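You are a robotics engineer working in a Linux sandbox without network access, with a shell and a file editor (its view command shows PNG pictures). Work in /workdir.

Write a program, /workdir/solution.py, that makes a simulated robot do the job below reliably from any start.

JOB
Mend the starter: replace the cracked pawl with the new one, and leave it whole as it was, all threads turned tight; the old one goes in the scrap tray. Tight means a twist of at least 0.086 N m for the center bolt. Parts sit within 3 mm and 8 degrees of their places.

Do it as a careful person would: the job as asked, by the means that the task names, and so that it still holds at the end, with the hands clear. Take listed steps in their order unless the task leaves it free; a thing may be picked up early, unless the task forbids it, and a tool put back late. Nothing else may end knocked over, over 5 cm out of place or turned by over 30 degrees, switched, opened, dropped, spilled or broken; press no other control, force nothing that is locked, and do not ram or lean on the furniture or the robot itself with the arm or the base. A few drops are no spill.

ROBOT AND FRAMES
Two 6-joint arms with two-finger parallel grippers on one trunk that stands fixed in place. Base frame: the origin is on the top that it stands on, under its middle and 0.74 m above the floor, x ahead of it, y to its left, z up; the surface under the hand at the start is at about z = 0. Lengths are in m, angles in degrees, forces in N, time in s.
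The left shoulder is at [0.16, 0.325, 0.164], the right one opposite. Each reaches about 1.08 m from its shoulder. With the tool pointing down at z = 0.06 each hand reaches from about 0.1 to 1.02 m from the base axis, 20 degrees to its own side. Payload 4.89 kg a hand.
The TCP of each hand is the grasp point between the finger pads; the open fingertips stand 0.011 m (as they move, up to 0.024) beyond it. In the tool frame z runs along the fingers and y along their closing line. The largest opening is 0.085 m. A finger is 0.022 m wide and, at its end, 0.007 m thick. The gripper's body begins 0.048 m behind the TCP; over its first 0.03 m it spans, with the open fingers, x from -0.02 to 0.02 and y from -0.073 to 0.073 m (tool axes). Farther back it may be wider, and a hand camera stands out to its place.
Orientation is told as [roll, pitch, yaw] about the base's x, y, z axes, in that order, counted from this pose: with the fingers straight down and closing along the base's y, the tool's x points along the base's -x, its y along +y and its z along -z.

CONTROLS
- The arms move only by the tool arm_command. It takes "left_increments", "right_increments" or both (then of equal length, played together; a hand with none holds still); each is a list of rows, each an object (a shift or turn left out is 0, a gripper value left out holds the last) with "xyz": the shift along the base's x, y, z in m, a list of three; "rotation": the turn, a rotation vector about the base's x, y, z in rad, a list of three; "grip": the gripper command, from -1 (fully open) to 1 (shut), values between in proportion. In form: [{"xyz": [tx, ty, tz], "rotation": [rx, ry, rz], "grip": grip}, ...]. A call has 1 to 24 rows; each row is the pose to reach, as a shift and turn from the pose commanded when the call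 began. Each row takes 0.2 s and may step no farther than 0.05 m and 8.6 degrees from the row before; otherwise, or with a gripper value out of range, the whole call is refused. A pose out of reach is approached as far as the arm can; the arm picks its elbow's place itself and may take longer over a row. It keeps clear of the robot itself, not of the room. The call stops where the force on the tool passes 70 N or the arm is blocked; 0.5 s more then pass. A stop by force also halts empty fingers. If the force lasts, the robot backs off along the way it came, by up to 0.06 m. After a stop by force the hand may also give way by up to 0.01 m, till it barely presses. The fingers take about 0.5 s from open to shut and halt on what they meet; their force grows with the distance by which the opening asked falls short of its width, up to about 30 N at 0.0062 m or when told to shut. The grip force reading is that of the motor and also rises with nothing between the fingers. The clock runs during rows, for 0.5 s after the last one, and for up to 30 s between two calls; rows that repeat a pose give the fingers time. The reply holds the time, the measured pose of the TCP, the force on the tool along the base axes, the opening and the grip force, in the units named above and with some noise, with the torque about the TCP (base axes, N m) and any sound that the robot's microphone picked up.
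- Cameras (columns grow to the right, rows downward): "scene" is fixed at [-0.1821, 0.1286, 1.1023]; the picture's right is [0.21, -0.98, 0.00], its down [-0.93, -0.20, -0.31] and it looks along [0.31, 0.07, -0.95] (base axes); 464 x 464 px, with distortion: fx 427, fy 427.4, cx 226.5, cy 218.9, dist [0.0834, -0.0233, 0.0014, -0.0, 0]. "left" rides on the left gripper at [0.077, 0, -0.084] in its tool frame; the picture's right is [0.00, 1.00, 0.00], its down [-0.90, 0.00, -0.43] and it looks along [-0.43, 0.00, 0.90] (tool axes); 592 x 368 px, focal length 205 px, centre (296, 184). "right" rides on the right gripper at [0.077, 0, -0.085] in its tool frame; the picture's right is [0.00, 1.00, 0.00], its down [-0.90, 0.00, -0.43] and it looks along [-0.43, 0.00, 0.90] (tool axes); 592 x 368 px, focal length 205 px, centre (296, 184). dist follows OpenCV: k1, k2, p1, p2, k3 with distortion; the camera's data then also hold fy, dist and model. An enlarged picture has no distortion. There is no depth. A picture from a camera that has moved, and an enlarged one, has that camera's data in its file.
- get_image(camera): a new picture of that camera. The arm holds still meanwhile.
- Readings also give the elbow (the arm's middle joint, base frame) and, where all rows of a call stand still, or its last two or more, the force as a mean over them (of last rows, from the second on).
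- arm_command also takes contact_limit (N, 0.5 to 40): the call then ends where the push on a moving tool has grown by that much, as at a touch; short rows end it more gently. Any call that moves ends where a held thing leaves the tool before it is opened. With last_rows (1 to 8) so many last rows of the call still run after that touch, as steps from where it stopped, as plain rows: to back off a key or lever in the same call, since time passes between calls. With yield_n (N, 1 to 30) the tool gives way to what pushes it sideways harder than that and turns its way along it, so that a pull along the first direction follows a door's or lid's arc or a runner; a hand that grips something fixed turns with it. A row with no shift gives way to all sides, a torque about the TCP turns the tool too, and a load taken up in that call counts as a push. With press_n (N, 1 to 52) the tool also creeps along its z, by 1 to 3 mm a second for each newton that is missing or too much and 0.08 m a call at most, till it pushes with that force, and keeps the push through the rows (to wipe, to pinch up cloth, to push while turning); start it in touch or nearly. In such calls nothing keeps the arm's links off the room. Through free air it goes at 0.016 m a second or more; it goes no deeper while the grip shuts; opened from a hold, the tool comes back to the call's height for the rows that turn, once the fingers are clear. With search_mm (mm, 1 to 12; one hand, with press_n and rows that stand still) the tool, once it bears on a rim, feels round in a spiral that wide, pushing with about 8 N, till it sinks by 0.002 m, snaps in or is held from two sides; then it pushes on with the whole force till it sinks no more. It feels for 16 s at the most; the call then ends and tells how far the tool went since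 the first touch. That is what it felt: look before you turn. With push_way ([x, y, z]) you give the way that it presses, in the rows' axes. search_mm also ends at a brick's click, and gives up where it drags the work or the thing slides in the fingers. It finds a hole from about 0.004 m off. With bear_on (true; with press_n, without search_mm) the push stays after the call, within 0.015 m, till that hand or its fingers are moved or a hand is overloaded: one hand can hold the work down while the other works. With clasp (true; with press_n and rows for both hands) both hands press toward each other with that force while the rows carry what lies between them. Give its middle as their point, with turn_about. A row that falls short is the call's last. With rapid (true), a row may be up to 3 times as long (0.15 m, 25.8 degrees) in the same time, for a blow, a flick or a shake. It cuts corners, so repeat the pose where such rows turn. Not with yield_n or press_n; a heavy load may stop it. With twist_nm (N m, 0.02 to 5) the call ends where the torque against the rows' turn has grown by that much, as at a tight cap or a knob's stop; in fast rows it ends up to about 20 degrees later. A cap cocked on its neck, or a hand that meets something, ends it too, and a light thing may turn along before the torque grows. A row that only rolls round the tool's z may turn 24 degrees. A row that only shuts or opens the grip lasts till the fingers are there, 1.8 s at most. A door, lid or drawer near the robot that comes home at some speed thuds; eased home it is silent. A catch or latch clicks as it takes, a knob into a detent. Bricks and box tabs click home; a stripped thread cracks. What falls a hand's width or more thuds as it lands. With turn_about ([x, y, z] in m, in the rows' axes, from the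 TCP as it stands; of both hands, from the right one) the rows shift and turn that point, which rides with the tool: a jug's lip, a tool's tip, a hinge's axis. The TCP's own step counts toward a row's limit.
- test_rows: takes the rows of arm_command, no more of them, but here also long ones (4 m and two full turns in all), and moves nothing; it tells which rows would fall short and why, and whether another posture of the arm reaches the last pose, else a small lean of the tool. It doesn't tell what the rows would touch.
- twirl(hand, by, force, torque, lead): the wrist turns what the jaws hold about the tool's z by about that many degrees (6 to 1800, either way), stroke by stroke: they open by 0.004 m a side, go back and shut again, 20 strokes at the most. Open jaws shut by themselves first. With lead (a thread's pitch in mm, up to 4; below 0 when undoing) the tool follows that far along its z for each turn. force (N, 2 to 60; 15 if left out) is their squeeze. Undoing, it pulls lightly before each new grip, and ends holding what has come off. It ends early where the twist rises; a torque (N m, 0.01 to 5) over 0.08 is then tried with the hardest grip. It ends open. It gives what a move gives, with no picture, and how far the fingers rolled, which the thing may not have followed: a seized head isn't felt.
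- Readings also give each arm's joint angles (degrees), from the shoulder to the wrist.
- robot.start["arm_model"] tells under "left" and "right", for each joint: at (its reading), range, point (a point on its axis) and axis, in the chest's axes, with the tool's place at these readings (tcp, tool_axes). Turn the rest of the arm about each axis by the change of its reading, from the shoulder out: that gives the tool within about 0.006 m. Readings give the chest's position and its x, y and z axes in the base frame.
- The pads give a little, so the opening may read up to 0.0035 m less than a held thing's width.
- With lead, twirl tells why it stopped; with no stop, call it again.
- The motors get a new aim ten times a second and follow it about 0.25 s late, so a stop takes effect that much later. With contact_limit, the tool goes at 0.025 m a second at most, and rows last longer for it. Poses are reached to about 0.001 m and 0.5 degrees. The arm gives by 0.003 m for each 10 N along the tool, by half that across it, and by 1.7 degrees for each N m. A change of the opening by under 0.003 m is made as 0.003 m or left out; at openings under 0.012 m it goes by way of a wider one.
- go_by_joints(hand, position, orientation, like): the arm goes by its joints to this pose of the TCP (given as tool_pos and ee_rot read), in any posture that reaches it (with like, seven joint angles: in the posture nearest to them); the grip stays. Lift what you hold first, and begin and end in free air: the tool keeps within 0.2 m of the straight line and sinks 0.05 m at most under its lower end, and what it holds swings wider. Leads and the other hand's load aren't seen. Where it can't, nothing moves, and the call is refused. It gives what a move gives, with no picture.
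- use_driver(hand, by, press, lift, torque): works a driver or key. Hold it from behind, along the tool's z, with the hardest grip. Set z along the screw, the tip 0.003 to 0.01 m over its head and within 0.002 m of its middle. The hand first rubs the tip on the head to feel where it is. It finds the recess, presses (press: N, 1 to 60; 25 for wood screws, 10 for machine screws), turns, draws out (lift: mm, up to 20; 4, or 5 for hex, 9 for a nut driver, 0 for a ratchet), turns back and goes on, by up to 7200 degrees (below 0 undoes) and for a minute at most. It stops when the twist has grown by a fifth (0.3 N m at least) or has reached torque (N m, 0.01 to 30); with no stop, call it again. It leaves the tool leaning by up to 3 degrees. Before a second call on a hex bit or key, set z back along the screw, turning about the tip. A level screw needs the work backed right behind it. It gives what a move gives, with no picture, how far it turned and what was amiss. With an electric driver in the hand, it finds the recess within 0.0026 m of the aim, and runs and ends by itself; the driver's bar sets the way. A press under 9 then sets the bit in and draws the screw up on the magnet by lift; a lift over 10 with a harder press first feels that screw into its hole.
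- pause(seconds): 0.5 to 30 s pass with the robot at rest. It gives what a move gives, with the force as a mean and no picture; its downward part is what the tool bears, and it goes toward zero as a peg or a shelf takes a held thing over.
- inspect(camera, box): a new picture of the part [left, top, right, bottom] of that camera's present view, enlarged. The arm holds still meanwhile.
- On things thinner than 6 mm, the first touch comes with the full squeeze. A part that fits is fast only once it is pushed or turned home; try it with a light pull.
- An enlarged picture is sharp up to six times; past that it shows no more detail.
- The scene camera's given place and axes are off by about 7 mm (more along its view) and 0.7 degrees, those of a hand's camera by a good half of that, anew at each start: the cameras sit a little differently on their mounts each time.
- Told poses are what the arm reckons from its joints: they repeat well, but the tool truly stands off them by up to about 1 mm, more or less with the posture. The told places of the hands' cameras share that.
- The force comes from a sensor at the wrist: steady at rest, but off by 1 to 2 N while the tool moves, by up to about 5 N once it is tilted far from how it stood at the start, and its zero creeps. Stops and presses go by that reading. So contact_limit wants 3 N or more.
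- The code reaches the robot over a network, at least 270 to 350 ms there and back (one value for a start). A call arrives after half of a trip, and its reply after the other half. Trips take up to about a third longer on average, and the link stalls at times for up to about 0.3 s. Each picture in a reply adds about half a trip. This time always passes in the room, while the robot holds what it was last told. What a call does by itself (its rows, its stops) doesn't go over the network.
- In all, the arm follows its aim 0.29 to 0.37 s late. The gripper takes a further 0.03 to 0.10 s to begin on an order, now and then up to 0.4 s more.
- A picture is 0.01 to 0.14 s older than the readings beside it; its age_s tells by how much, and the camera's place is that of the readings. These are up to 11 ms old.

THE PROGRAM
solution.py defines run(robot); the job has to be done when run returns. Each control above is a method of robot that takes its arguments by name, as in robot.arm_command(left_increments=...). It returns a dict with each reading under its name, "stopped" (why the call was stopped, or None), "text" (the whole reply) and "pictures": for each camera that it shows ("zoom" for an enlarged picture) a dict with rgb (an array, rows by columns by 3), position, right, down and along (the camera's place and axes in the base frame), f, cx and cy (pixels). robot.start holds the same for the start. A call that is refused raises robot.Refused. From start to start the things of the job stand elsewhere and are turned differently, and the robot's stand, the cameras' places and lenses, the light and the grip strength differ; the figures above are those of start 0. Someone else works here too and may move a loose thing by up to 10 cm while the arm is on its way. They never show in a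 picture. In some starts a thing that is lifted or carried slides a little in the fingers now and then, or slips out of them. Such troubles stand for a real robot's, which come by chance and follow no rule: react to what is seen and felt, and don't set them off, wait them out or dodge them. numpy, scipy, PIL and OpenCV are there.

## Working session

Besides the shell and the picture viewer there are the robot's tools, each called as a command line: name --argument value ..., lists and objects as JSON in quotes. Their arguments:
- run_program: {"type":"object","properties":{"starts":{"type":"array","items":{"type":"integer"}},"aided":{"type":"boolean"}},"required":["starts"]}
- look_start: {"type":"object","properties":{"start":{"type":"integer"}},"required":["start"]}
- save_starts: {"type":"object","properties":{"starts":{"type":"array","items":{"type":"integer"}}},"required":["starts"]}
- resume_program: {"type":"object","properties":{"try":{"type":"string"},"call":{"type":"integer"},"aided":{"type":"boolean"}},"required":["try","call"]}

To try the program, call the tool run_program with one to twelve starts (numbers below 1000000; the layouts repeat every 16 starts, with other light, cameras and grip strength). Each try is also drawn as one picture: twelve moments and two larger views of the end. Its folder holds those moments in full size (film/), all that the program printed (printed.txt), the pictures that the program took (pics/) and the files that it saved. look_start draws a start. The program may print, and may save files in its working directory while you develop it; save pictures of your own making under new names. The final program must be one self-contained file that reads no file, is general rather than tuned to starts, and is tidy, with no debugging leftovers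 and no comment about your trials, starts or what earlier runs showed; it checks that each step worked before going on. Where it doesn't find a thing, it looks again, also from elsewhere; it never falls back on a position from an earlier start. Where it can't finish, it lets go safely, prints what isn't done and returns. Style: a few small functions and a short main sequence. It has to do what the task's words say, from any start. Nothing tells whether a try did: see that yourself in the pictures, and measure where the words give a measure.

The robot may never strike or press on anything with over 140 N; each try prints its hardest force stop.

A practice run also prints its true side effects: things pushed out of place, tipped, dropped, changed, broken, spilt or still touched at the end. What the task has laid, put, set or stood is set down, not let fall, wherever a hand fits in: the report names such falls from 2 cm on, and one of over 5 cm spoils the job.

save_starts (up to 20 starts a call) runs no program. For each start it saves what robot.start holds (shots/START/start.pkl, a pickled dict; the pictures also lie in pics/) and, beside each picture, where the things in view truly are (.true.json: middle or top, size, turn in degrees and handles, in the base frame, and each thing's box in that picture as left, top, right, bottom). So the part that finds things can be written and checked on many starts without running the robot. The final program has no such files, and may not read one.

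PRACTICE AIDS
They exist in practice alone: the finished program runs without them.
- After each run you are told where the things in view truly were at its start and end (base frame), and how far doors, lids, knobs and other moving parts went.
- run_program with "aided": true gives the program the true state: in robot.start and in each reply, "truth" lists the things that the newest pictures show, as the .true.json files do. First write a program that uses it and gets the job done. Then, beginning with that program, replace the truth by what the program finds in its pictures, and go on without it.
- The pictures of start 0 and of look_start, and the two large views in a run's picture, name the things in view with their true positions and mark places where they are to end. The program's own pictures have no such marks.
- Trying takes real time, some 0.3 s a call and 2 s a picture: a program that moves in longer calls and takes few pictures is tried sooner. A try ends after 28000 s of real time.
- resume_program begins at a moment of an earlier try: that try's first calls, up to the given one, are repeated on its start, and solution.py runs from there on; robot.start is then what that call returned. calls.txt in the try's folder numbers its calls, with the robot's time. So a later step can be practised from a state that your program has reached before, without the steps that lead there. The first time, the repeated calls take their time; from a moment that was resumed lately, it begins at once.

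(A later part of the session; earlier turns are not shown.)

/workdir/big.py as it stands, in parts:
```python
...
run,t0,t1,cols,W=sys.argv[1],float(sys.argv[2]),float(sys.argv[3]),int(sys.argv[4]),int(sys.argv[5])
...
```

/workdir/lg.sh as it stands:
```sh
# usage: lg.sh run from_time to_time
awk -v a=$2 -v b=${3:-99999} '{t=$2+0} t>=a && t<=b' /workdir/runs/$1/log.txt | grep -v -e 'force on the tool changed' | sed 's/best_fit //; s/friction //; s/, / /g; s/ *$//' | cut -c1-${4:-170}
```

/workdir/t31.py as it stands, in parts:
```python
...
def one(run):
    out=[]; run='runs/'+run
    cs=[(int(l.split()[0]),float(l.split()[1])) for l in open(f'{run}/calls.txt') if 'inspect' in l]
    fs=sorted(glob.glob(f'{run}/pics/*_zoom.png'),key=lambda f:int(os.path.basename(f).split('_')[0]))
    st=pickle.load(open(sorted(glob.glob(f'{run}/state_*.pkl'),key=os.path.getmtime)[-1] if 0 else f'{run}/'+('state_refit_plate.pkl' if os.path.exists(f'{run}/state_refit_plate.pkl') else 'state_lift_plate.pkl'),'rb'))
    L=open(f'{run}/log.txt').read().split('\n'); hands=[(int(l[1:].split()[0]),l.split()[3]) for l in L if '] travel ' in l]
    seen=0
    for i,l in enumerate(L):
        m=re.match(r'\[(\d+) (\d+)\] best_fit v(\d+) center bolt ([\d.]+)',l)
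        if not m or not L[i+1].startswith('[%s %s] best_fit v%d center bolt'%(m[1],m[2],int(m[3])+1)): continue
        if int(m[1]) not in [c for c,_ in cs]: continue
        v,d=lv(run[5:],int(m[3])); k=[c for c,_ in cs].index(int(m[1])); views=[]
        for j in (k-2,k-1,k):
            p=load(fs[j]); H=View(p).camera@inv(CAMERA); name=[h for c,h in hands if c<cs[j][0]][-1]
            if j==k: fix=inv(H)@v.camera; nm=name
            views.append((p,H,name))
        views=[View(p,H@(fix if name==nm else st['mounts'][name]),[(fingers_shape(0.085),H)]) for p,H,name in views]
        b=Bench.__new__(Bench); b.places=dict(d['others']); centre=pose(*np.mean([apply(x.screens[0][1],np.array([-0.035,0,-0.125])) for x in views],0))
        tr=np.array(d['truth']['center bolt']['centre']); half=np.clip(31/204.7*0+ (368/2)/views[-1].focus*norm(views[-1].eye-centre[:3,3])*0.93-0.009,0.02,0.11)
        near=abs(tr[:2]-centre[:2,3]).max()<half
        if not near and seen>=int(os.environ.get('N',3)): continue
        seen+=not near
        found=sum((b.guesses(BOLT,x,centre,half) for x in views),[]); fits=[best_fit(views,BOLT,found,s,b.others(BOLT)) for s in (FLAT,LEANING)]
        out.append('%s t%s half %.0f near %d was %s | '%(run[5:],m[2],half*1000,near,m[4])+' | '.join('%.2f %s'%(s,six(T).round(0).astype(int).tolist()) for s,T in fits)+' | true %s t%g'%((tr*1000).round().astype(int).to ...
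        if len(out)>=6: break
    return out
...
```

```bash
cd /workdir; grep -n -B25 -A6 TROUBLE runs/037_start26/log.txt | cut -c1-200 | sed 's/best_fit //'
```

```text
146-[385 695] touch_bolt 6.4 | bolt [24, 199, 59] y-56 t0; washer [25, 199, 54] y-131 t0; plate [25, 199, 44] y-131 t0; starter [41, 200, 27] y-87 t0; 
147-[388 699] feel left 0.2 at [25.0, 199.0, 91.2, -11.9, -0.1, -0.2] F [-0.2, -0.5, -0.4] 
148-[396 771] travel left [25.0, 198.8, 115.0, -11.7] tw 51 crowd 1.2 
149-[398 772] v40 starter 1.00 [24.2, 200.2, 0.2, -88.1, 0.0, 0.2] | starter [40, 201, 27] y-88 t0; 
150-[401 778]    stop: stopped in row 6 (left hand): the force on the tool changed by as much as was asked; the commanded pose now lies on the row's line
151-[401 778] feel left 8.4 at [24.4, 199.6, 95.4, -11.7, -0.1, -0.2] F [-0.4, 1.4, 0.3] 
152-[401 778] touch_bolt 4.4 | bolt [24, 200, 57] y-43 t0; washer [24, 200, 54] y-133 t0; plate [24, 200, 44] y-132 t0; starter [40, 201, 27] y-88 t0; 
153-[404 782] feel left 0.2 at [24.3, 199.7, 89.3, -12.2, -0.1, -0.2] F [0.4, -0.1, 0.3] 
154-[412 854] travel left [24.3, 200.1, 115.0, -13.2] tw 49 crowd 1.5 
155-[414 855] v41 starter 0.99 [23.4, 200.6, 0.1, -89.5, 0.0, 0.1] | starter [39, 201, 27] y-89 t0; 
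156-[417 860]    stop: stopped in row 7 (left hand): the force on the tool changed by as much as was asked; the commanded pose now lies on the row's line
157-[417 860] feel left 7.0 at [23.8, 200.6, 94.0, -13.2, -0.1, -0.2] F [0.3, 0.4, 0.2] 
158-[417 860] touch_bolt 3.0 | bolt [23, 201, 56] y-175 t0; washer [23, 201, 54] y-134 t0; plate [23, 200, 44] y-133 t0; starter [39, 201, 27] y-89 t0; 
159-[420 865] feel left 0.4 at [23.5, 200.3, 88.1, -13.2, -0.4, 0.2] F [-0.4, 0.4, -0.2] 
160-[428 936] travel left [24.0, 200.8, 115.2, -14.5] tw 48 crowd 1.7 
161-[430 938] v42 starter 1.00 [22.1, 202.8, 0.2, -90.8, 0.0, 0.2] | starter [38, 203, 27] y-91 t0; 
162-[433 943]    stop: stopped in row 7 (left hand): the force on the tool changed by as much as was asked; the commanded pose now lies on the row's line
163-[433 943] feel left 5.6 at [22.3, 202.5, 92.6, -14.5, -0.1, -0.2] F [1.1, 0.7, 1.7] 
164-[433 943] touch_bolt 1.6 | bolt [22, 203, 55] y36 t0; washer [22, 203, 54] y-135 t0; plate [22, 202, 44] y-134 t0; starter [38, 203, 27] y-91 t0; 
165-[436 948] feel left 0.4 at [22.6, 202.6, 86.4, -14.5, 0.3, 0.1] F [0.9, 0.7, -0.4] 
166-[444 1004] travel left [22.2, 202.7, 115.0, -1.0] tw 62 crowd 2.1 
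167-[446 1005] v43 starter 0.99 [22.4, 203.3, 0.1, -90.9, 0.0, 0.2] | starter [38, 203, 27] y-91 t0; 
168-[449 1011]    stop: stopped in row 8 (left hand): the force on the tool changed by as much as was asked; the commanded pose now lies on the row's line
169-[449 1011] feel left 4.6 at [22.0, 203.4, 91.6, -0.8, 0.0, 0.0] F [-0.1, 0.6, 1.6] 
170-[449 1011] touch_bolt 0.6 | bolt [22, 204, 54] y45 t0; washer [22, 203, 54] y-135 t0; plate [22, 203, 44] y-135 t0; starter [38, 203, 27] y-91 t0; 
171:[453 1019] TROUBLE the arm was held up bolt [22, 203, 54] y6 t0; washer [22, 203, 54] y-135 t0; plate [23, 203, 44] y-135 t0; pawl [-3, 198, 32] y-90 t0; pawl [36, -144, 10] y-18 t0;
172-[461 1035] travel left [270.3, 860.2, 329.7, 89.8] tw 10 crowd 0.0 
173-[466 1044] travel right [219.9, -0.1, 330.0, -90.0] tw -142 crowd 0.0 
174-[472 1056] travel right [220.1, 0.3, 330.2, 179.8] tw 128 crowd 0.0 
175-[477 1063] travel right [220.1, -0.0, 330.4, 90.2] tw 38 crowd 0.0 
176-[479 1064] ===== tighten_bolt
177-[484 1071] travel right [22.2, 202.9, 114.9, 133.9] tw 53 crowd 0.0 
```

```bash
cd /workdir; sh lg.sh 037_start19 600 2400 190 | grep -e TROUBLE -e plan -e stop -e SOUND -e jaws -e ===== | head -70
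```

```text
[317 646] ===== refit_plate
[337 679] jaws 28.9 gf 20.1
[340 684] jaws 20.3 gf 20.4
[348 701] jaws 28.9 gf 19.7
[351 706] jaws 20.3 gf 19.6
[522 933] plan center bolt () {} ([120.8 -173.4 72.0 172.0 0.0 0.0] [190.0 -15.0 46.0 127.0 0.0 0.0])
[532 958] jaws 15.1 gf 20.4
[545 972] plan center bolt () {} ([189.5 -15.4 45.9 127.3 0.0 0.0] [205.4 -120.0 57.8 121.2 0.0 0.1])
[555 990] jaws 14.8 gf 20.0
[956 1655] TROUBLE the center bolt is not to be found bolt [204 -117 13] y-164 t32; washer [207 -151 6] y54 t12; plate [205 -120 6] y47 t0; pawl [100 -171 32] y93 t0; pawl [14 147 10] y41 t0
[982 1701] ===== refit_plate
[1002 1734]    stop: stopped in row 1 (left hand): the force on the tool passed its limit at 70 N (the readings are from after the stop); the commanded
[1002 1734] jaws 30.7 gf 0.1
[1005 1739] jaws 17.2 gf 20.1
[1008 1743] jaws 13.3 gf 19.5
[1013 1755] jaws 29.1 gf 20.0
[1016 1760] jaws 17.7 gf 19.9
[1273 2165] TROUBLE the center bolt is not to be found bolt [204 -121 13] y-130 t32; washer [213 -153 5] y56 t8; plate [204 -117 6] y55 t0; pawl [100 -171 32] y93 t0; pawl [14 147 10] y41 t0
[1299 2218] ===== refit_plate
[1319 2252] jaws 29.6 gf 19.6
[1322 2256] jaws 17.2 gf 19.6
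[1330 2277] jaws 29.9 gf 19.8
[1333 2283] jaws 17.7 gf 19.9
```

```bash
cd /workdir; sed -n 445,456p runs/037_start26/calls.txt | cut -c1-330; ls runs/037_start26 | grep -v '^v[0-9]'; ls runs/037_start26/pics | tail -8
```

```text
445 1005.0 s pause
446 1005.4 s inspect
447 1007.3 s arm_command
448 1008.6 s arm_command
449 1011.0 s arm_command
450 1014.7 s arm_command
451 1017.0 s arm_command
452 1018.1 s arm_command
453 1019.2 s arm_command
454 1021.1 s pause
455 1023.0 s arm_command
456 1024.0 s arm_command
calls.txt
film
film.png
log.txt
pics
printed.txt
solution.py
state_find_pawls.pkl
state_lift_plate.pkl
state_refit_plate.pkl
state_scrap_old_pawl.pkl
state_seat_pawls.pkl
state_size_up.pkl
state_slacken_bolt.pkl
state_tighten_bolt.pkl
state_undo_bolt.pkl
521_zoom.json
521_zoom.png
528_zoom.json
528_zoom.png
544_zoom.json
544_zoom.png
553_zoom.json
553_zoom.png
```

```bash
cd /workdir; sh lg.sh 037_start19 925 1120 220; sh lg.sh 037_start19 1700 1765 220
```

```text
[516 932] travel right [40.2 -178.5 125.1 179.7] tw 118 crowd 0.0
[518 933] v46 center bolt 0.97 [120.8 -173.4 45.2 142.0 -0.1 0.1] | bolt [121 -173 40] y-99 t0;
[518 933] v47 center bolt 0.97 [120.6 -173.3 45.2 140.7 -1.3 0.5] | bolt [121 -173 40] y-99 t0; (3s)
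[522 933] plan center bolt () {} ([120.8 -173.4 72.0 172.0 0.0 0.0] [190.0 -15.0 46.0 127.0 0.0 0.0])
[527 950] travel right [120.7 -172.9 94.1 171.7] tw 127 crowd 0.0
[529 952] v48 center bolt 0.86 [120.7 -173.1 45.2 142.0 -0.0 0.1] | bolt [121 -173 40] y-99 t0;
[531 956] feel left 0.3 at [120.7 -172.8 71.9 172.2 -0.1 0.0] F [-0.6 0.5 1.1]
[532 958] jaws 15.1 gf 20.4
[533 961] feel left 0.3 at [120.8 -173.0 94.3 172.2 -0.1 0.0] F [-0.5 0.0 0.7]
[536 965] travel right [190.3 -15.3 67.9 127.0] tw 73 crowd 0.0
[537 969] feel left 2.0 at [190.2 -15.0 46.0 127.1 0.0 0.0] F [-1.0 0.3 1.7]
[541 972] v49 center bolt 0.89 [189.5 -15.4 19.2 97.3 -0.0 -0.2] | bolt [189 -15 14] y-144 t1;
[545 972] plan center bolt () {} ([189.5 -15.4 45.9 127.3 0.0 0.0] [205.4 -120.0 57.8 121.2 0.0 0.1])
[550 982] travel right [189.2 -15.1 67.7 127.1] tw 73 crowd 0.0
[552 984] v50 center bolt 0.92 [189.4 -15.4 19.1 97.4 0.1 -0.2] | bolt [189 -15 14] y-144 t1;
[554 988] feel left 0.5 at [189.2 -15.2 46.3 127.5 0.0 0.0] F [-1.3 0.2 1.3]
[555 990] jaws 14.8 gf 20.0
[556 993] feel left 0.4 at [189.7 -15.5 67.8 127.5 0.0 0.0] F [-0.4 0.3 0.2]
[559 997] travel right [205.1 -120.0 79.7 121.2] tw 81 crowd 0.0
[560 1001] feel left 0.3 at [205.2 -120.1 55.6 121.2 0.1 0.3] F [-0.4 0.3 1.2]
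[564 1005] v51 center bolt 0.63 [207.8 -121.0 28.9 104.4 0.2 0.1] | bolt [204 -117 13] y-164 t32;
[569 1011] travel right [188.1 -90.2 125.3 119.9] tw 73 crowd 0.0
[576 1020] travel right [235.9 -102.7 124.9 29.9] tw -10 crowd 0.0
[583 1030] travel right [223.0 -150.0 124.6 -59.9] tw -94 crowd 0.0
[585 1031] v52 center bolt 0.67 [206.3 -148.0 18.8 -70.9 -0.1 -0.0] | bolt [204 -117 13] y-164 t32; (3s)
[585 1031] v53 center bolt 0.76 [213.7 -103.8 -0.9 151.3 -1.9 108.8] | bolt [204 -117 13] y-164 t32; (3s)
[590 1044] travel right [211.5 -128.0 124.9 -59.9] tw -99 crowd 0.0
[597 1053] travel right [224.0 -81.0 124.8 30.1] tw -13 crowd 0.0
[604 1062] travel right [176.1 -67.6 124.8 120.1] tw 69 crowd 0.0
[606 1063] v54 center bolt 0.58 [207.7 -103.2 8.9 138.0 0.2 105.0] | bolt [204 -117 13] y-164 t32; (3s)
[606 1063] v55 center bolt 0.69 [209.7 -102.7 -1.1 167.6 12.0 113.5] | bolt [204 -117 13] y-164 t32; (3s)
[611 1078] travel right [-15.5 -184.9 125.1 29.9] tw -45 crowd 0.0
[618 1089] travel right [-80.7 -201.5 125.3 180.0] tw 88 crowd 0.0
[626 1103] travel right [-28.8 -232.4 124.7 -59.9] tw -135 crowd 7.5
[628 1104] v56 center bolt 0.41 [-18.3 -181.8 34.6 -87.7 0.0 179.6] | bolt [204 -117 13] y-164 t32;
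[628 1104] v57 center bolt 0.51 [-16.2 -182.4 26.6 -1.4 -6.2 177.2] | bolt [204 -117 13] y-164 t32;
[633 1119] travel right [21.0 236.8 125.5 -30.1] tw -112 crowd 0.3
[980 1700] travel left [219.9 -0.1 329.6 -90.1] tw -38 crowd 0.0
[982 1701] ===== refit_plate
[987 1710] travel left [222.7 -89.3 125.4 60.0] tw 118 crowd 0.0
[989 1712] v82 plate 0.92 [205.6 -120.2 -0.2 1.1 0.1 -0.2] | plate [205 -120 6] y47 t0;
[991 1714] v83 center bolt 0.77 [203.1 -113.2 20.0 19.4 0.0 -0.3] | bolt [204 -117 13] y-164 t32;
[991 1714] v84 spacer washer 0.65 [204.1 -114.3 15.5 1.5 -0.0 -0.2] | washer [207 -151 6] y54 t12;
[999 1726] travel left [205.6 -120.2 50.4 61.1] tw 122 crowd 0.0
[1001 1732] feel left 0.9 at [205.6 -120.5 29.1 -28.6 0.1 -0.2] F [0.2 0.2 0.0]
[1002 1734]    stop: stopped in row 1 (left hand): the force on the tool passed its limit at 70 N (the readings are from after the stop); the commanded
[1002 1734] jaws 30.7 gf 0.1
[1004 1736] feel left 1.1 at [205.3 -119.6 37.0 -28.6 -0.2 -0.3] F [0.2 0.2 0.0]
[1005 1739] jaws 17.2 gf 20.1
[1007 1742] feel left 1.3 at [206.2 -119.9 46.1 -28.8 0.0 -0.3] F [0.7 0.1 0.0]
[1008 1743] jaws 13.3 gf 19.5
[1012 1753] feel left 0.5 at [205.9 -120.0 27.9 61.0 0.4 0.0] F [0.8 0.5 0.2]
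[1013 1755] jaws 29.1 gf 20.0
[1015 1758] feel left 0.4 at [205.9 -120.1 37.7 61.0 0.4 0.0] F [0.2 0.3 -0.5]
[1016 1760] jaws 17.7 gf 19.9
[1018 1764] feel left 0.6 at [206.0 -120.2 46.9 61.0 0.4 0.0] F [0.4 0.6 -0.1]
```

```bash
cd /workdir; sh lg.sh 037_start19 640 925 200 | head -60; grep -h "stop:" runs/037_start27/log.txt | cut -d: -f3- | sort | uniq -c; cat big.py; cat pv.py | head -30
```

```text
[315 645] travel left [220.3 -0.5 330.1 -90.2] tw -38 crowd 0.0
[317 646] ===== refit_plate
[322 656] travel left [221.6 -89.9 124.9 59.9] tw 118 crowd 0.0
[324 657] v30 plate 0.99 [205.2 -120.2 -0.2 1.2 0.1 -0.1] | plate [205 -120 6] y47 t0;
[326 660] v31 center bolt 0.64 [201.7 -120.9 20.0 -30.9 0.0 -0.2] | bolt [121 -173 40] y-99 t0;
[326 660] v32 spacer washer 0.85 [205.0 -120.4 15.5 1.5 0.1 -0.1] | washer [205 -120 15] y46 t0;
[334 671] travel left [204.7 -120.3 50.4 61.2] tw 122 crowd 0.0
[336 678] feel left 0.9 at [205.2 -120.4 29.1 -28.8 0.0 0.0] F [0.6 0.1 0.6]
[337 679] jaws 28.9 gf 20.1
[339 682] feel left 0.2 at [205.2 -120.3 38.0 -28.8 -0.1 -0.1] F [0.6 0.6 -0.1]
[340 684] jaws 20.3 gf 20.4
[342 688] feel left 0.4 at [205.0 -120.1 47.0 -28.8 0.0 0.0] F [0.2 0.0 -0.2]
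[347 699] feel left 0.8 at [205.4 -119.8 27.5 61.2 0.1 -0.3] F [0.1 -0.1 -0.2]
[348 701] jaws 28.9 gf 19.7
[350 704] feel left 0.5 at [205.3 -120.1 38.5 61.2 0.1 -0.3] F [0.3 0.1 -0.3]
[351 706] jaws 20.3 gf 19.6
[353 709] feel left 0.4 at [205.3 -120.0 46.9 61.2 0.1 -0.1] F [0.2 0.0 -0.6]
[361 719] travel left [223.0 -90.2 124.6 60.1] tw 118 crowd 0.0
[363 721] v33 plate 0.98 [205.5 -119.9 -0.2 1.0 0.0 -0.0] | plate [205 -120 6] y47 t0;
[365 723] v34 center bolt 0.66 [201.9 -120.7 20.0 -26.2 -0.1 0.1] | bolt [121 -173 40] y-99 t0;
[365 723] v35 spacer washer 0.86 [205.3 -120.1 15.5 1.1 0.0 0.0] | washer [205 -120 15] y46 t0;
[370 728] travel left [222.9 -89.4 125.6 60.1] tw 118 crowd 0.0
[372 730] v36 plate 0.99 [205.3 -120.1 -0.2 1.2 0.1 -0.1] | plate [205 -120 6] y47 t0;
[377 735] travel left [222.9 -89.4 125.5 60.1] tw 118 crowd 0.0
[384 745] travel left [235.2 -137.4 125.0 -30.0] tw 29 crowd 0.0
[391 754] travel left [187.9 -151.2 124.8 -120.1] tw -56 crowd 0.0
[393 756] v37 center bolt 0.70 [205.7 -118.5 19.8 17.9 -0.0 0.2] | bolt [121 -173 40] y-99 t0; (3s)
[393 756] v38 center bolt 0.68 [187.6 -116.4 17.0 140.9 6.0 -4.0] | bolt [121 -173 40] y-99 t0; (3s)
[398 769] travel left [194.0 -132.5 125.0 -89.9] tw -27 crowd 0.0
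[405 778] travel left [228.8 -97.9 125.2 -0.2] tw 58 crowd 0.0
[413 791] travel left [159.7 -98.0 124.8 -180.0] tw -115 crowd 0.0
[415 792] v39 center bolt 0.66 [192.4 -107.1 19.2 139.2 0.1 0.0] | bolt [121 -173 40] y-99 t0; (3s)
[415 792] v40 center bolt 0.78 [223.5 -118.5 -2.6 99.8 14.0 114.9] | bolt [121 -173 40] y-99 t0; (3s)
[421 810] travel left [-11.0 -202.2 125.1 0.0] tw 84 crowd 0.7
[428 819] travel left [-45.5 -236.6 125.0 -89.9] tw -2 crowd 6.7
[434 821] route NONE left [-76.3 -184.5 125.0 150.0]
[439 830] travel left [-81.2 -202.0 125.4 180.0] tw -89 crowd 10.0
[441 831] v41 center bolt 0.52 [-23.4 -184.0 34.9 99.0 -0.0 104.7] | bolt [121 -173 40] y-99 t0;
[441 831] v42 center bolt 0.61 [-15.9 -182.0 23.5 4.6 -5.7 174.4] | bolt [121 -173 40] y-99 t0;
[446 846] travel left [-27.6 223.6 124.8 -120.1] tw -44 crowd 4.0
[452 847] route NONE left [20.3 236.5 125.0 -30.0]
[456 847] route NONE left [-40.3 271.5 125.0 150.0]
[460 847] route NONE left [25.0 254.0 125.0 0.0]
[464 847] route NONE left [20.3 271.5 125.0 30.0]
[468 847] route NONE left [-10.0 289.0 125.0 90.0]
[472 847] route NONE left [7.5 284.3 125.0 60.0]
[476 867] travel left [270.1 859.8 330.2 89.9] tw 10 crowd 0.0
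[479 874] travel right [221.1 0.2 329.8 -89.9] tw -142 crowd 0.0
[482 876] v43 fingers 0.98 [213.8 -4.0 327.7 -89.9 0.0 -0.4] |
[487 884] travel right [20.3 236.7 124.8 -29.9] tw -112 crowd 0.3
[494 893] travel right [7.7 284.2 124.9 59.8] tw -24 crowd 0.8
[496 894] v44 center bolt 0.39 [-27.7 228.3 23.2 -80.5 -0.0 0.1] | bolt [121 -173 40] y-99 t0;
[496 894] v45 center bolt 0.37 [-25.4 226.6 28.5 162.8 9.7 10.1] | bolt [121 -173 40] y-99 t0;
[501 908] travel right [75.3 -143.5 125.0 90.2] tw 32 crowd 0.0
[508 918] travel right [109.8 -177.9 124.9 0.2] tw -46 crowd 0.0
      1 
      1  it sank and bears again, or is held from two sides; the commanded pose is now the measured one
      3  the force on the tool changed by as much as was asked; the commanded pose now lies on the row's lin
      9  the force on the tool changed by as much as was asked; the commanded pose now lies on the row's line
      2  the torque grew by the amount asked; the commanded pose is now the measured one
import sys,glob,os,cv2,numpy as np
# big.py run t0 t1 cols width
run,t0,t1,cols,W=sys.argv[1],float(sys.argv[2]),float(sys.argv[3]),int(sys.argv[4]),int(sys.argv[5])
ts=[float(l.split()[1]) for l in open(f'runs/{run}/calls.txt') if 'inspect' in l]
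fs=sorted(glob.glob(f'runs/{run}/pics/*_zoom.png'),key=lambda f:int(os.path.basename(f).split('_')[0]))
ims=[]
for t,f in zip(ts,fs):
    if t0<=t<=t1:
        im=cv2.imread(f); print(t,f,im.shape); im=cv2.resize(im,(W,W*368//592),interpolation=cv2.INTER_CUBIC); cv2.putText(im,'%.0f'%t,(5,20),0,0.7,(0,255,0),2); ims.append(im)
while len(ims)%cols: ims.append(0*ims[0])
cv2.imwrite('m.png',np.vstack([np.hstack(ims[i:i+cols]) for i in range(0,len(ims),cols)]))
import sys,glob,os,cv2,numpy as np
# pv.py run t0 t1 cols : pictures that the program took between two times
run,t0,t1,cols=sys.argv[1],float(sys.argv[2]),float(sys.argv[3]),int(sys.argv[4])
ts=[float(l.split()[1]) for l in open(f'runs/{run}/calls.txt') if 'inspect' in l]
fs=sorted(glob.glob(f'runs/{run}/pics/*_zoom.png'),key=lambda f:int(os.path.basename(f).split('_')[0]))
ims=[]
for t,f in zip(ts,fs):
    if t0<=t<=t1:
        im=cv2.resize(cv2.imread(f),(500,311)); cv2.putText(im,'%.0f'%t,(5,20),0,0.7,(0,255,0),2); ims.append(im)
while len(ims)%cols: ims.append(0*ims[0])
cv2.imwrite('m.png',np.vstack([np.hstack(ims[i:i+cols]) for i in range(0,len(ims),cols)])); print(len(ts),len(fs))
```

```bash
cd /workdir; python big.py 037_start19 965 1032 3 592
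```

```text
972.9 runs/037_start19/pics/584_zoom.png (368, 592, 3)
984.1 runs/037_start19/pics/595_zoom.png (368, 592, 3)
1004.9 runs/037_start19/pics/608_zoom.png (368, 592, 3)
1012.4 runs/037_start19/pics/615_zoom.png (368, 592, 3)
1022.0 runs/037_start19/pics/622_zoom.png (368, 592, 3)
1031.6 runs/037_start19/pics/629_zoom.png (368, 592, 3)
```

View /workdir/m.png

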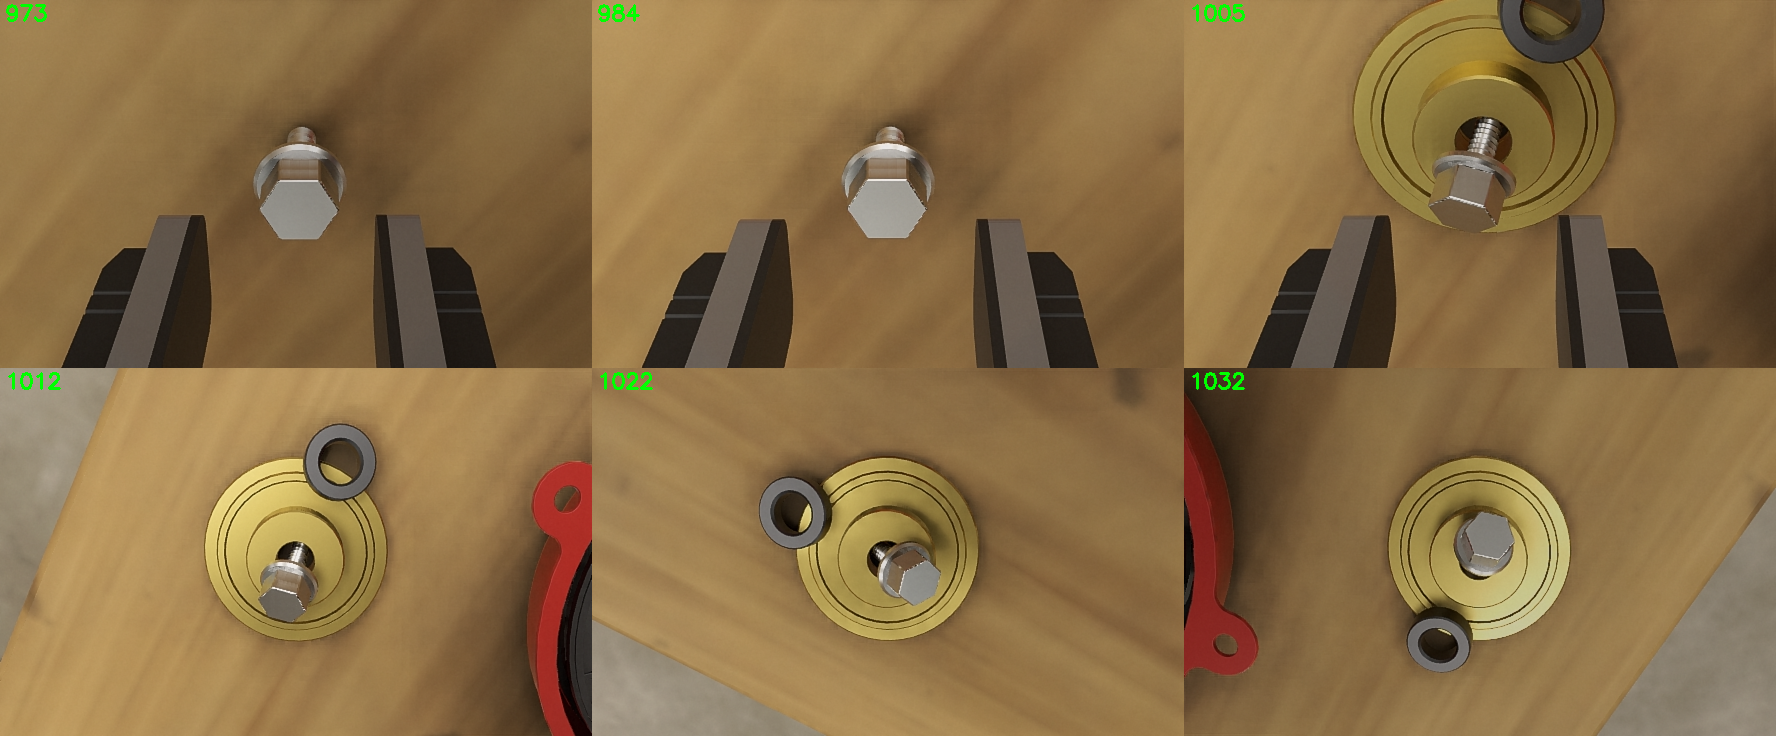

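```bash
cd /workdir; for r in 20 22; do echo == $r; sh lg.sh 037_start$r 700 2400 200 | grep -e TROUBLE -e plan -e jaws -e feel -e 'center bolt 0.[89]' | sed 's/ bolt \[.*washer.*//' | tail -n +11 | head -34; done
```

```text
== 20
[787 1110] v52 center bolt 0.90 [204.3 127.7 35.0 -18.5 0.1 79.9] | bolt [205 131 33] y-23 t69;
[787 1110] v53 center bolt 0.96 [204.2 126.4 34.0 -22.5 1.8 71.8] | bolt [205 131 33] y-23 t69;
[791 1126] plan center bolt () {'tip': True} None
[791 1126] plan center bolt () {} None
[793 1126] plan sound pawl () {} ([187.5 142.5 50.6 -27.7 0.0 0.0] [145.0 -15.0 24.4 167.3 0.0 0.0])
[802 1145] feel left 0.3 at [187.2 142.5 50.7 -27.7 0.1 -0.1] F [0.1 -0.5 -0.7]
[803 1147] jaws 44.1 gf 37.6
[804 1150] feel left 0.3 at [187.6 142.2 72.5 -27.7 -0.3 -0.3] F [0.7 -0.1 -1.5]
[810 1164] feel left 2.4 at [145.0 -15.5 24.7 167.4 0.0 -0.1] F [0.6 -0.6 -0.7]
[812 1166] TROUBLE there was no room to take the center bolt
[857 1243] feel left 0.4 at [233.6 14.4 28.4 60.0 -0.2 0.1] F [0.7 -0.5 -0.1]
[858 1245] jaws 30.0 gf 37.1
[860 1248] feel left 0.3 at [233.5 14.5 38.0 60.0 -0.2 0.0] F [0.6 0.1 -0.5]
[861 1250] jaws 20.7 gf 38.2
[863 1253] feel left 0.5 at [233.8 14.7 47.9 60.0 -0.1 -0.0] F [-0.3 -0.4 -0.7]
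[868 1264] feel left 0.7 at [233.1 15.3 28.5 150.1 0.1 -0.1] F [0.1 0.0 0.0]
[869 1266] jaws 30.0 gf 37.2
[871 1270] feel left 0.4 at [233.3 14.8 38.5 150.1 0.1 -0.2] F [0.0 -0.4 -1.2]
[872 1271] jaws 20.7 gf 37.7
[874 1275] feel left 0.5 at [233.2 14.8 47.8 150.1 0.1 -0.2] F [0.2 -0.5 -0.8]
[903 1310] v63 center bolt 0.86 [202.8 126.0 34.3 -23.1 1.7 71.6] | bolt [205 131 33] y-23 t69;
[907 1320] plan center bolt () {'tip': True} None
[911 1320] plan center bolt () {} ([202.8 126.0 52.8 -113.1 0.0 0.0] [280.0 225.0 27.0 -8.1 0.0 0.0])
[919 1338] feel left 5.7 at [203.0 125.7 58.5 -113.3 -0.2 -0.1] F [0.8 -0.2 -0.8]
[919 1338] TROUBLE the center bolt is not in the jaws
[966 1415] feel left 0.2 at [233.4 15.0 28.7 59.9 -0.3 0.1] F [0.3 0.0 0.0]
[967 1416] jaws 30.0 gf 37.6
[969 1419] feel left 0.1 at [233.4 15.0 38.2 59.9 0.1 0.3] F [0.0 -0.2 -0.6]
[970 1421] jaws 20.7 gf 37.6
[972 1425] feel left 0.2 at [233.3 15.1 47.6 59.9 0.0 0.3] F [0.8 -0.1 -0.6]
[977 1436] feel left 0.7 at [233.6 15.1 27.9 150.0 -0.1 0.1] F [0.2 0.1 -0.1]
[978 1438] jaws 30.0 gf 37.3
[980 1441] feel left 0.4 at [233.3 14.9 38.6 150.0 -0.1 0.2] F [0.6 -0.4 -1.0]
[981 1442] jaws 20.7 gf 37.8
== 22
[444 799] feel left 0.7 at [234.1 -75.4 48.1 -149.5 -0.1 0.0] F [0.4 -1.0 0.1]
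[445 801] jaws 13.1 gf 39.9
[446 806] feel left 0.5 at [233.8 -75.0 88.5 -149.5 -0.1 0.0] F [0.2 -0.4 0.2]
[452 818] feel left 0.4 at [103.6 -188.2 73.3 -88.3 17.9 0.1] F [-0.5 -0.9 0.2]
[503 898] feel left 0.4 at [233.5 -74.5 28.6 -89.7 -0.1 0.0] F [0.3 -1.1 0.4]
[504 900] jaws 30.1 gf 39.4
[506 903] feel left 0.3 at [233.8 -74.9 38.2 -89.7 -0.1 0.0] F [0.2 -0.9 0.4]
[507 904] jaws 20.8 gf 39.6
[509 908] feel left 0.5 at [233.8 -74.7 47.9 -89.7 -0.1 0.0] F [0.5 -0.6 -0.2]
[514 919] feel left 0.5 at [233.5 -74.5 28.1 -179.7 0.2 -0.1] F [0.3 -1.0 0.7]
[515 921] jaws 30.1 gf 39.3
[517 924] feel left 0.4 at [234.0 -74.7 37.8 -179.8 0.2 0.0] F [0.3 -0.6 0.5]
[518 926] jaws 20.8 gf 39.7
[520 929] feel left 0.2 at [234.0 -74.7 47.6 -179.8 0.2 -0.1] F [0.5 -0.2 0.6]
[623 1068] v66 center bolt 0.95 [109.1 -196.1 35.1 -6.2 0.0 104.7] | bolt [109 -192 36] y150 t105;
[623 1068] v67 center bolt 0.96 [109.0 -197.0 34.2 -5.6 -1.7 95.4] | bolt [109 -192 36] y150 t105; (3s)
[633 1096] plan center bolt () {'tip': True} None
[636 1104] plan center bolt () {} None
[638 1104] plan sound pawl () {} ([119.9 -183.4 50.5 1.4 0.0 0.0] [160.0 0.0 24.4 -163.6 0.0 0.0])
[648 1124] feel left 0.2 at [120.0 -183.4 50.8 1.1 -0.1 0.0] F [0.4 -0.9 0.2]
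[649 1126] jaws 44.2 gf 40.2
[650 1129] feel left 0.3 at [119.9 -183.0 72.7 1.1 -0.1 0.0] F [0.8 -0.2 0.0]
[653 1136] TROUBLE a part slipped out of the fingers
[698 1210] feel left 0.4 at [233.0 -74.4 28.1 -89.6 0.1 0.0] F [0.4 -0.5 0.3]
[699 1211] jaws 30.1 gf 40.2
[701 1214] feel left 0.6 at [232.8 -74.5 38.7 -89.6 0.1 0.1] F [0.7 -0.7 -0.3]
[702 1216] jaws 20.8 gf 39.4
[704 1219] feel left 0.6 at [232.8 -74.7 46.8 -89.6 0.1 0.1] F [0.0 -0.5 -0.2]
[709 1230] feel left 0.5 at [232.7 -74.5 28.0 -179.3 0.0 0.0] F [0.5 -1.0 0.4]
[710 1232] jaws 30.1 gf 39.8
[712 1235] feel left 0.5 at [233.1 -74.8 37.7 -179.3 0.0 0.0] F [0.0 -0.6 -0.2]
[713 1236] jaws 20.8 gf 39.8
[715 1240] feel left 0.4 at [232.9 -74.9 47.2 -179.7 0.0 0.0] F [0.0 -0.9 -0.2]
[743 1269] v78 center bolt 0.86 [108.0 -193.5 35.1 -2.0 -0.0 104.7] | bolt [108 -189 36] y153 t104;
```

```bash
cd /workdir; python - <<'E'
import cv2,numpy as np,subprocess
ims=[]
for r,a,b in (('20',1290,1336),('22',1040,1070),('21',900,1300),('25',900,1200)):
    subprocess.run(f'python big.py 037_start{r} {a} {b} 1 592 >/dev/null',shell=True)
    m=cv2.imread('m.png'); n=m.shape[0]//368
    ims.append(np.hstack([m[i*368:(i+1)*368] for i in range(n-3,n)]))
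cv2.imwrite('m.png',np.vstack(ims))
E
sh lg.sh 037_start22 1260 1400 220; sh lg.sh 037_start25 1000 1500 200 | grep -e TROUBLE -e plan -e 'center bolt 0.[89]' -e stop
```

```text
[739 1264] travel left [110.8 -171.5 124.8 -179.6] tw -107 crowd 0.0
[741 1266] v77 starter 0.99 [145.7 -171.6 -0.0 102.5 -0.1 0.1] | starter [130 -175 27] y102 t0;
[743 1269] v78 center bolt 0.86 [108.0 -193.5 35.1 -2.0 -0.0 104.7] | bolt [108 -189 36] y153 t104;
[745 1269] plan center bolt () {'tip': True} ([107.6 -203.8 52.4 88.0 -35.0 0.0] [239.0 -86.6 43.6 -59.7 58.0 -0.1])
[751 1286] travel left [107.8 -204.2 78.2 88.2] tw 162 crowd 0.0
[753 1288] feel left 24.5 at [107.7 -204.1 76.9 88.1 -34.0 -0.1] F [-1.8 -0.9 0.4]
[753 1288] TROUBLE the center bolt is not in the jaws bolt [108 -189 36] y153 t104; washer [233 -75 15] y64 t0; plate [233 -75 6] y63 t0; pawl [170 -160 32] y102 t0; pawl [13 146 10] y42 t0;
[756 1292] TROUBLE the arm was held up bolt [108 -189 36] y153 t104; washer [233 -75 15] y64 t0; plate [233 -75 6] y63 t0; pawl [170 -160 32] y102 t0; pawl [13 146 10] y42 t0;
[756 1292] ===== refit_plate
[760 1292] route NONE left [214.5 -105.0 125.0 -120.0]
[764 1292] route NONE left [232.0 -109.7 125.0 -90.0]
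[768 1292] route NONE left [249.5 -105.0 125.0 -60.0]
[772 1292] route NONE left [201.7 -92.2 125.0 -150.0]
[776 1292] route NONE left [262.3 -92.2 125.0 -30.0]
[780 1292] route NONE left [197.0 -74.7 125.0 180.0]
[784 1292] route NONE left [267.0 -74.7 125.0 0.0]
[788 1292] route NONE left [249.5 -44.4 125.0 60.0]
[792 1292] route NONE left [270.0 860.0 330.0 90.0]
[792 1292] TROUBLE there is no way for the arm bolt [108 -189 36] y153 t104; washer [233 -75 15] y64 t0; plate [233 -75 6] y63 t0; pawl [170 -160 32] y102 t0; pawl [13 146 10] y42 t0;
[795 1308] TROUBLE the arm was held up bolt [108 -189 36] y153 t104; washer [233 -75 15] y64 t0; plate [233 -75 6] y63 t0; pawl [170 -160 32] y102 t0; pawl [13 146 10] y42 t0;
[795 1308] ===== refit_plate
[799 1308] route NONE left [214.5 -105.0 125.0 -120.0]
[803 1308] route NONE left [232.0 -109.7 125.0 -90.0]
[807 1308] route NONE left [249.5 -105.0 125.0 -60.0]
[811 1308] route NONE left [201.7 -92.2 125.0 -150.0]
[815 1308] route NONE left [262.3 -92.2 125.0 -30.0]
[819 1308] route NONE left [197.0 -74.7 125.0 180.0]
[823 1308] route NONE left [267.0 -74.7 125.0 0.0]
[827 1308] route NONE left [249.5 -44.4 125.0 60.0]
[831 1308] route NONE left [270.0 860.0 330.0 90.0]
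[831 1308] TROUBLE there is no way for the arm bolt [108 -189 36] y153 t104; washer [233 -75 15] y64 t0; plate [233 -75 6] y63 t0; pawl [170 -160 32] y102 t0; pawl [13 146 10] y42 t0;
[834 1322] TROUBLE the arm was held up bolt [108 -189 36] y153 t104; washer [233 -75 15] y64 t0; plate [233 -75 6] y63 t0; pawl [170 -160 32] y102 t0; pawl [13 146 10] y42 t0;
[834 1322] ===== refit_plate
[838 1322] route NONE left [214.5 -105.0 125.0 -120.0]
[842 1322] route NONE left [232.0 -109.7 125.0 -90.0]
[846 1322] route NONE left [249.5 -105.0 125.0 -60.0]
[850 1322] route NONE left [201.7 -92.2 125.0 -150.0]
[854 1322] route NONE left [262.3 -92.2 125.0 -30.0]
[858 1322] route NONE left [197.0 -74.7 125.0 180.0]
[862 1322] route NONE left [267.0 -74.7 125.0 0.0]
[866 1322] route NONE left [249.5 -44.4 125.0 60.0]
[870 1322] route NONE left [270.0 860.0 330.0 90.0]
[870 1322] TROUBLE there is no way for the arm bolt [108 -189 36] y153 t104; washer [233 -75 15] y64 t0; plate [233 -75 6] y63 t0; pawl [170 -160 32] y102 t0; pawl [13 146 10] y42 t0;
[873 1337] TROUBLE the arm was held up bolt [108 -189 36] y153 t104; washer [233 -75 15] y64 t0; plate [233 -75 6] y63 t0; pawl [170 -160 32] y102 t0; pawl [13 146 10] y42 t0;
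[873 1337] ===== refit_plate
[877 1337] route NONE left [214.5 -105.0 125.0 -120.0]
[881 1337] route NONE left [232.0 -109.7 125.0 -90.0]
[885 1337] route NONE left [249.5 -105.0 125.0 -60.0]
[889 1337] route NONE left [201.7 -92.2 125.0 -150.0]
[893 1337] route NONE left [262.3 -92.2 125.0 -30.0]
[897 1337] route NONE left [197.0 -74.7 125.0 180.0]
[901 1337] route NONE left [267.0 -74.7 125.0 0.0]
[905 1337] route NONE left [249.5 -44.4 125.0 60.0]
[909 1337] route NONE left [270.0 860.0 330.0 90.0]
[909 1337] TROUBLE there is no way for the arm bolt [108 -189 36] y153 t104; washer [233 -75 15] y64 t0; plate [233 -75 6] y63 t0; pawl [170 -160 32] y102 t0; pawl [13 146 10] y42 t0;
[912 1352] TROUBLE the arm was held up bolt [108 -189 36] y153 t104; washer [233 -75 15] y64 t0; plate [233 -75 6] y63 t0; pawl [170 -160 32] y102 t0; pawl [13 146 10] y42 t0;
[538 1036] TROUBLE there was no room to take the center bolt bolt [107 -153 36] y3 t105; washer [205 -150 15] y155 t0; plate [205 -150 6] y155 t0; pawl [190 -62 6] y156 t0; pawl [13 147 10] y42 t0;
[628 1177] v61 center bolt 0.88 [107.0 -156.9 35.1 3.7 0.2 104.7] | bolt [107 -153 36] y3 t105;
[642 1187] plan center bolt () {'tip': True} ([107.7 -167.1 52.4 93.7 -35.0 0.0] [204.7 -135.2 43.4 91.2 58.2 0.0])
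[648 1204] TROUBLE something is in the way bolt [107 -153 36] y3 t105; washer [206 -150 15] y156 t0; plate [205 -150 6] y155 t0; pawl [190 -62 6] y156 t0; pawl [13 147 10] y42 t0;
[740 1350] v70 center bolt 0.89 [107.2 -156.8 35.0 3.9 0.4 104.6] | bolt [107 -153 36] y3 t105;
[754 1360] plan center bolt () {'tip': True} ([107.8 -167.0 52.2 93.9 -35.0 0.0] [205.0 -134.3 43.5 91.0 57.9 0.3])
[760 1376] TROUBLE something is in the way bolt [107 -153 36] y3 t105; washer [205 -149 15] y156 t0; plate [205 -149 6] y155 t0; pawl [190 -62 6] y156 t0; pawl [13 147 10] y42 t0;
```

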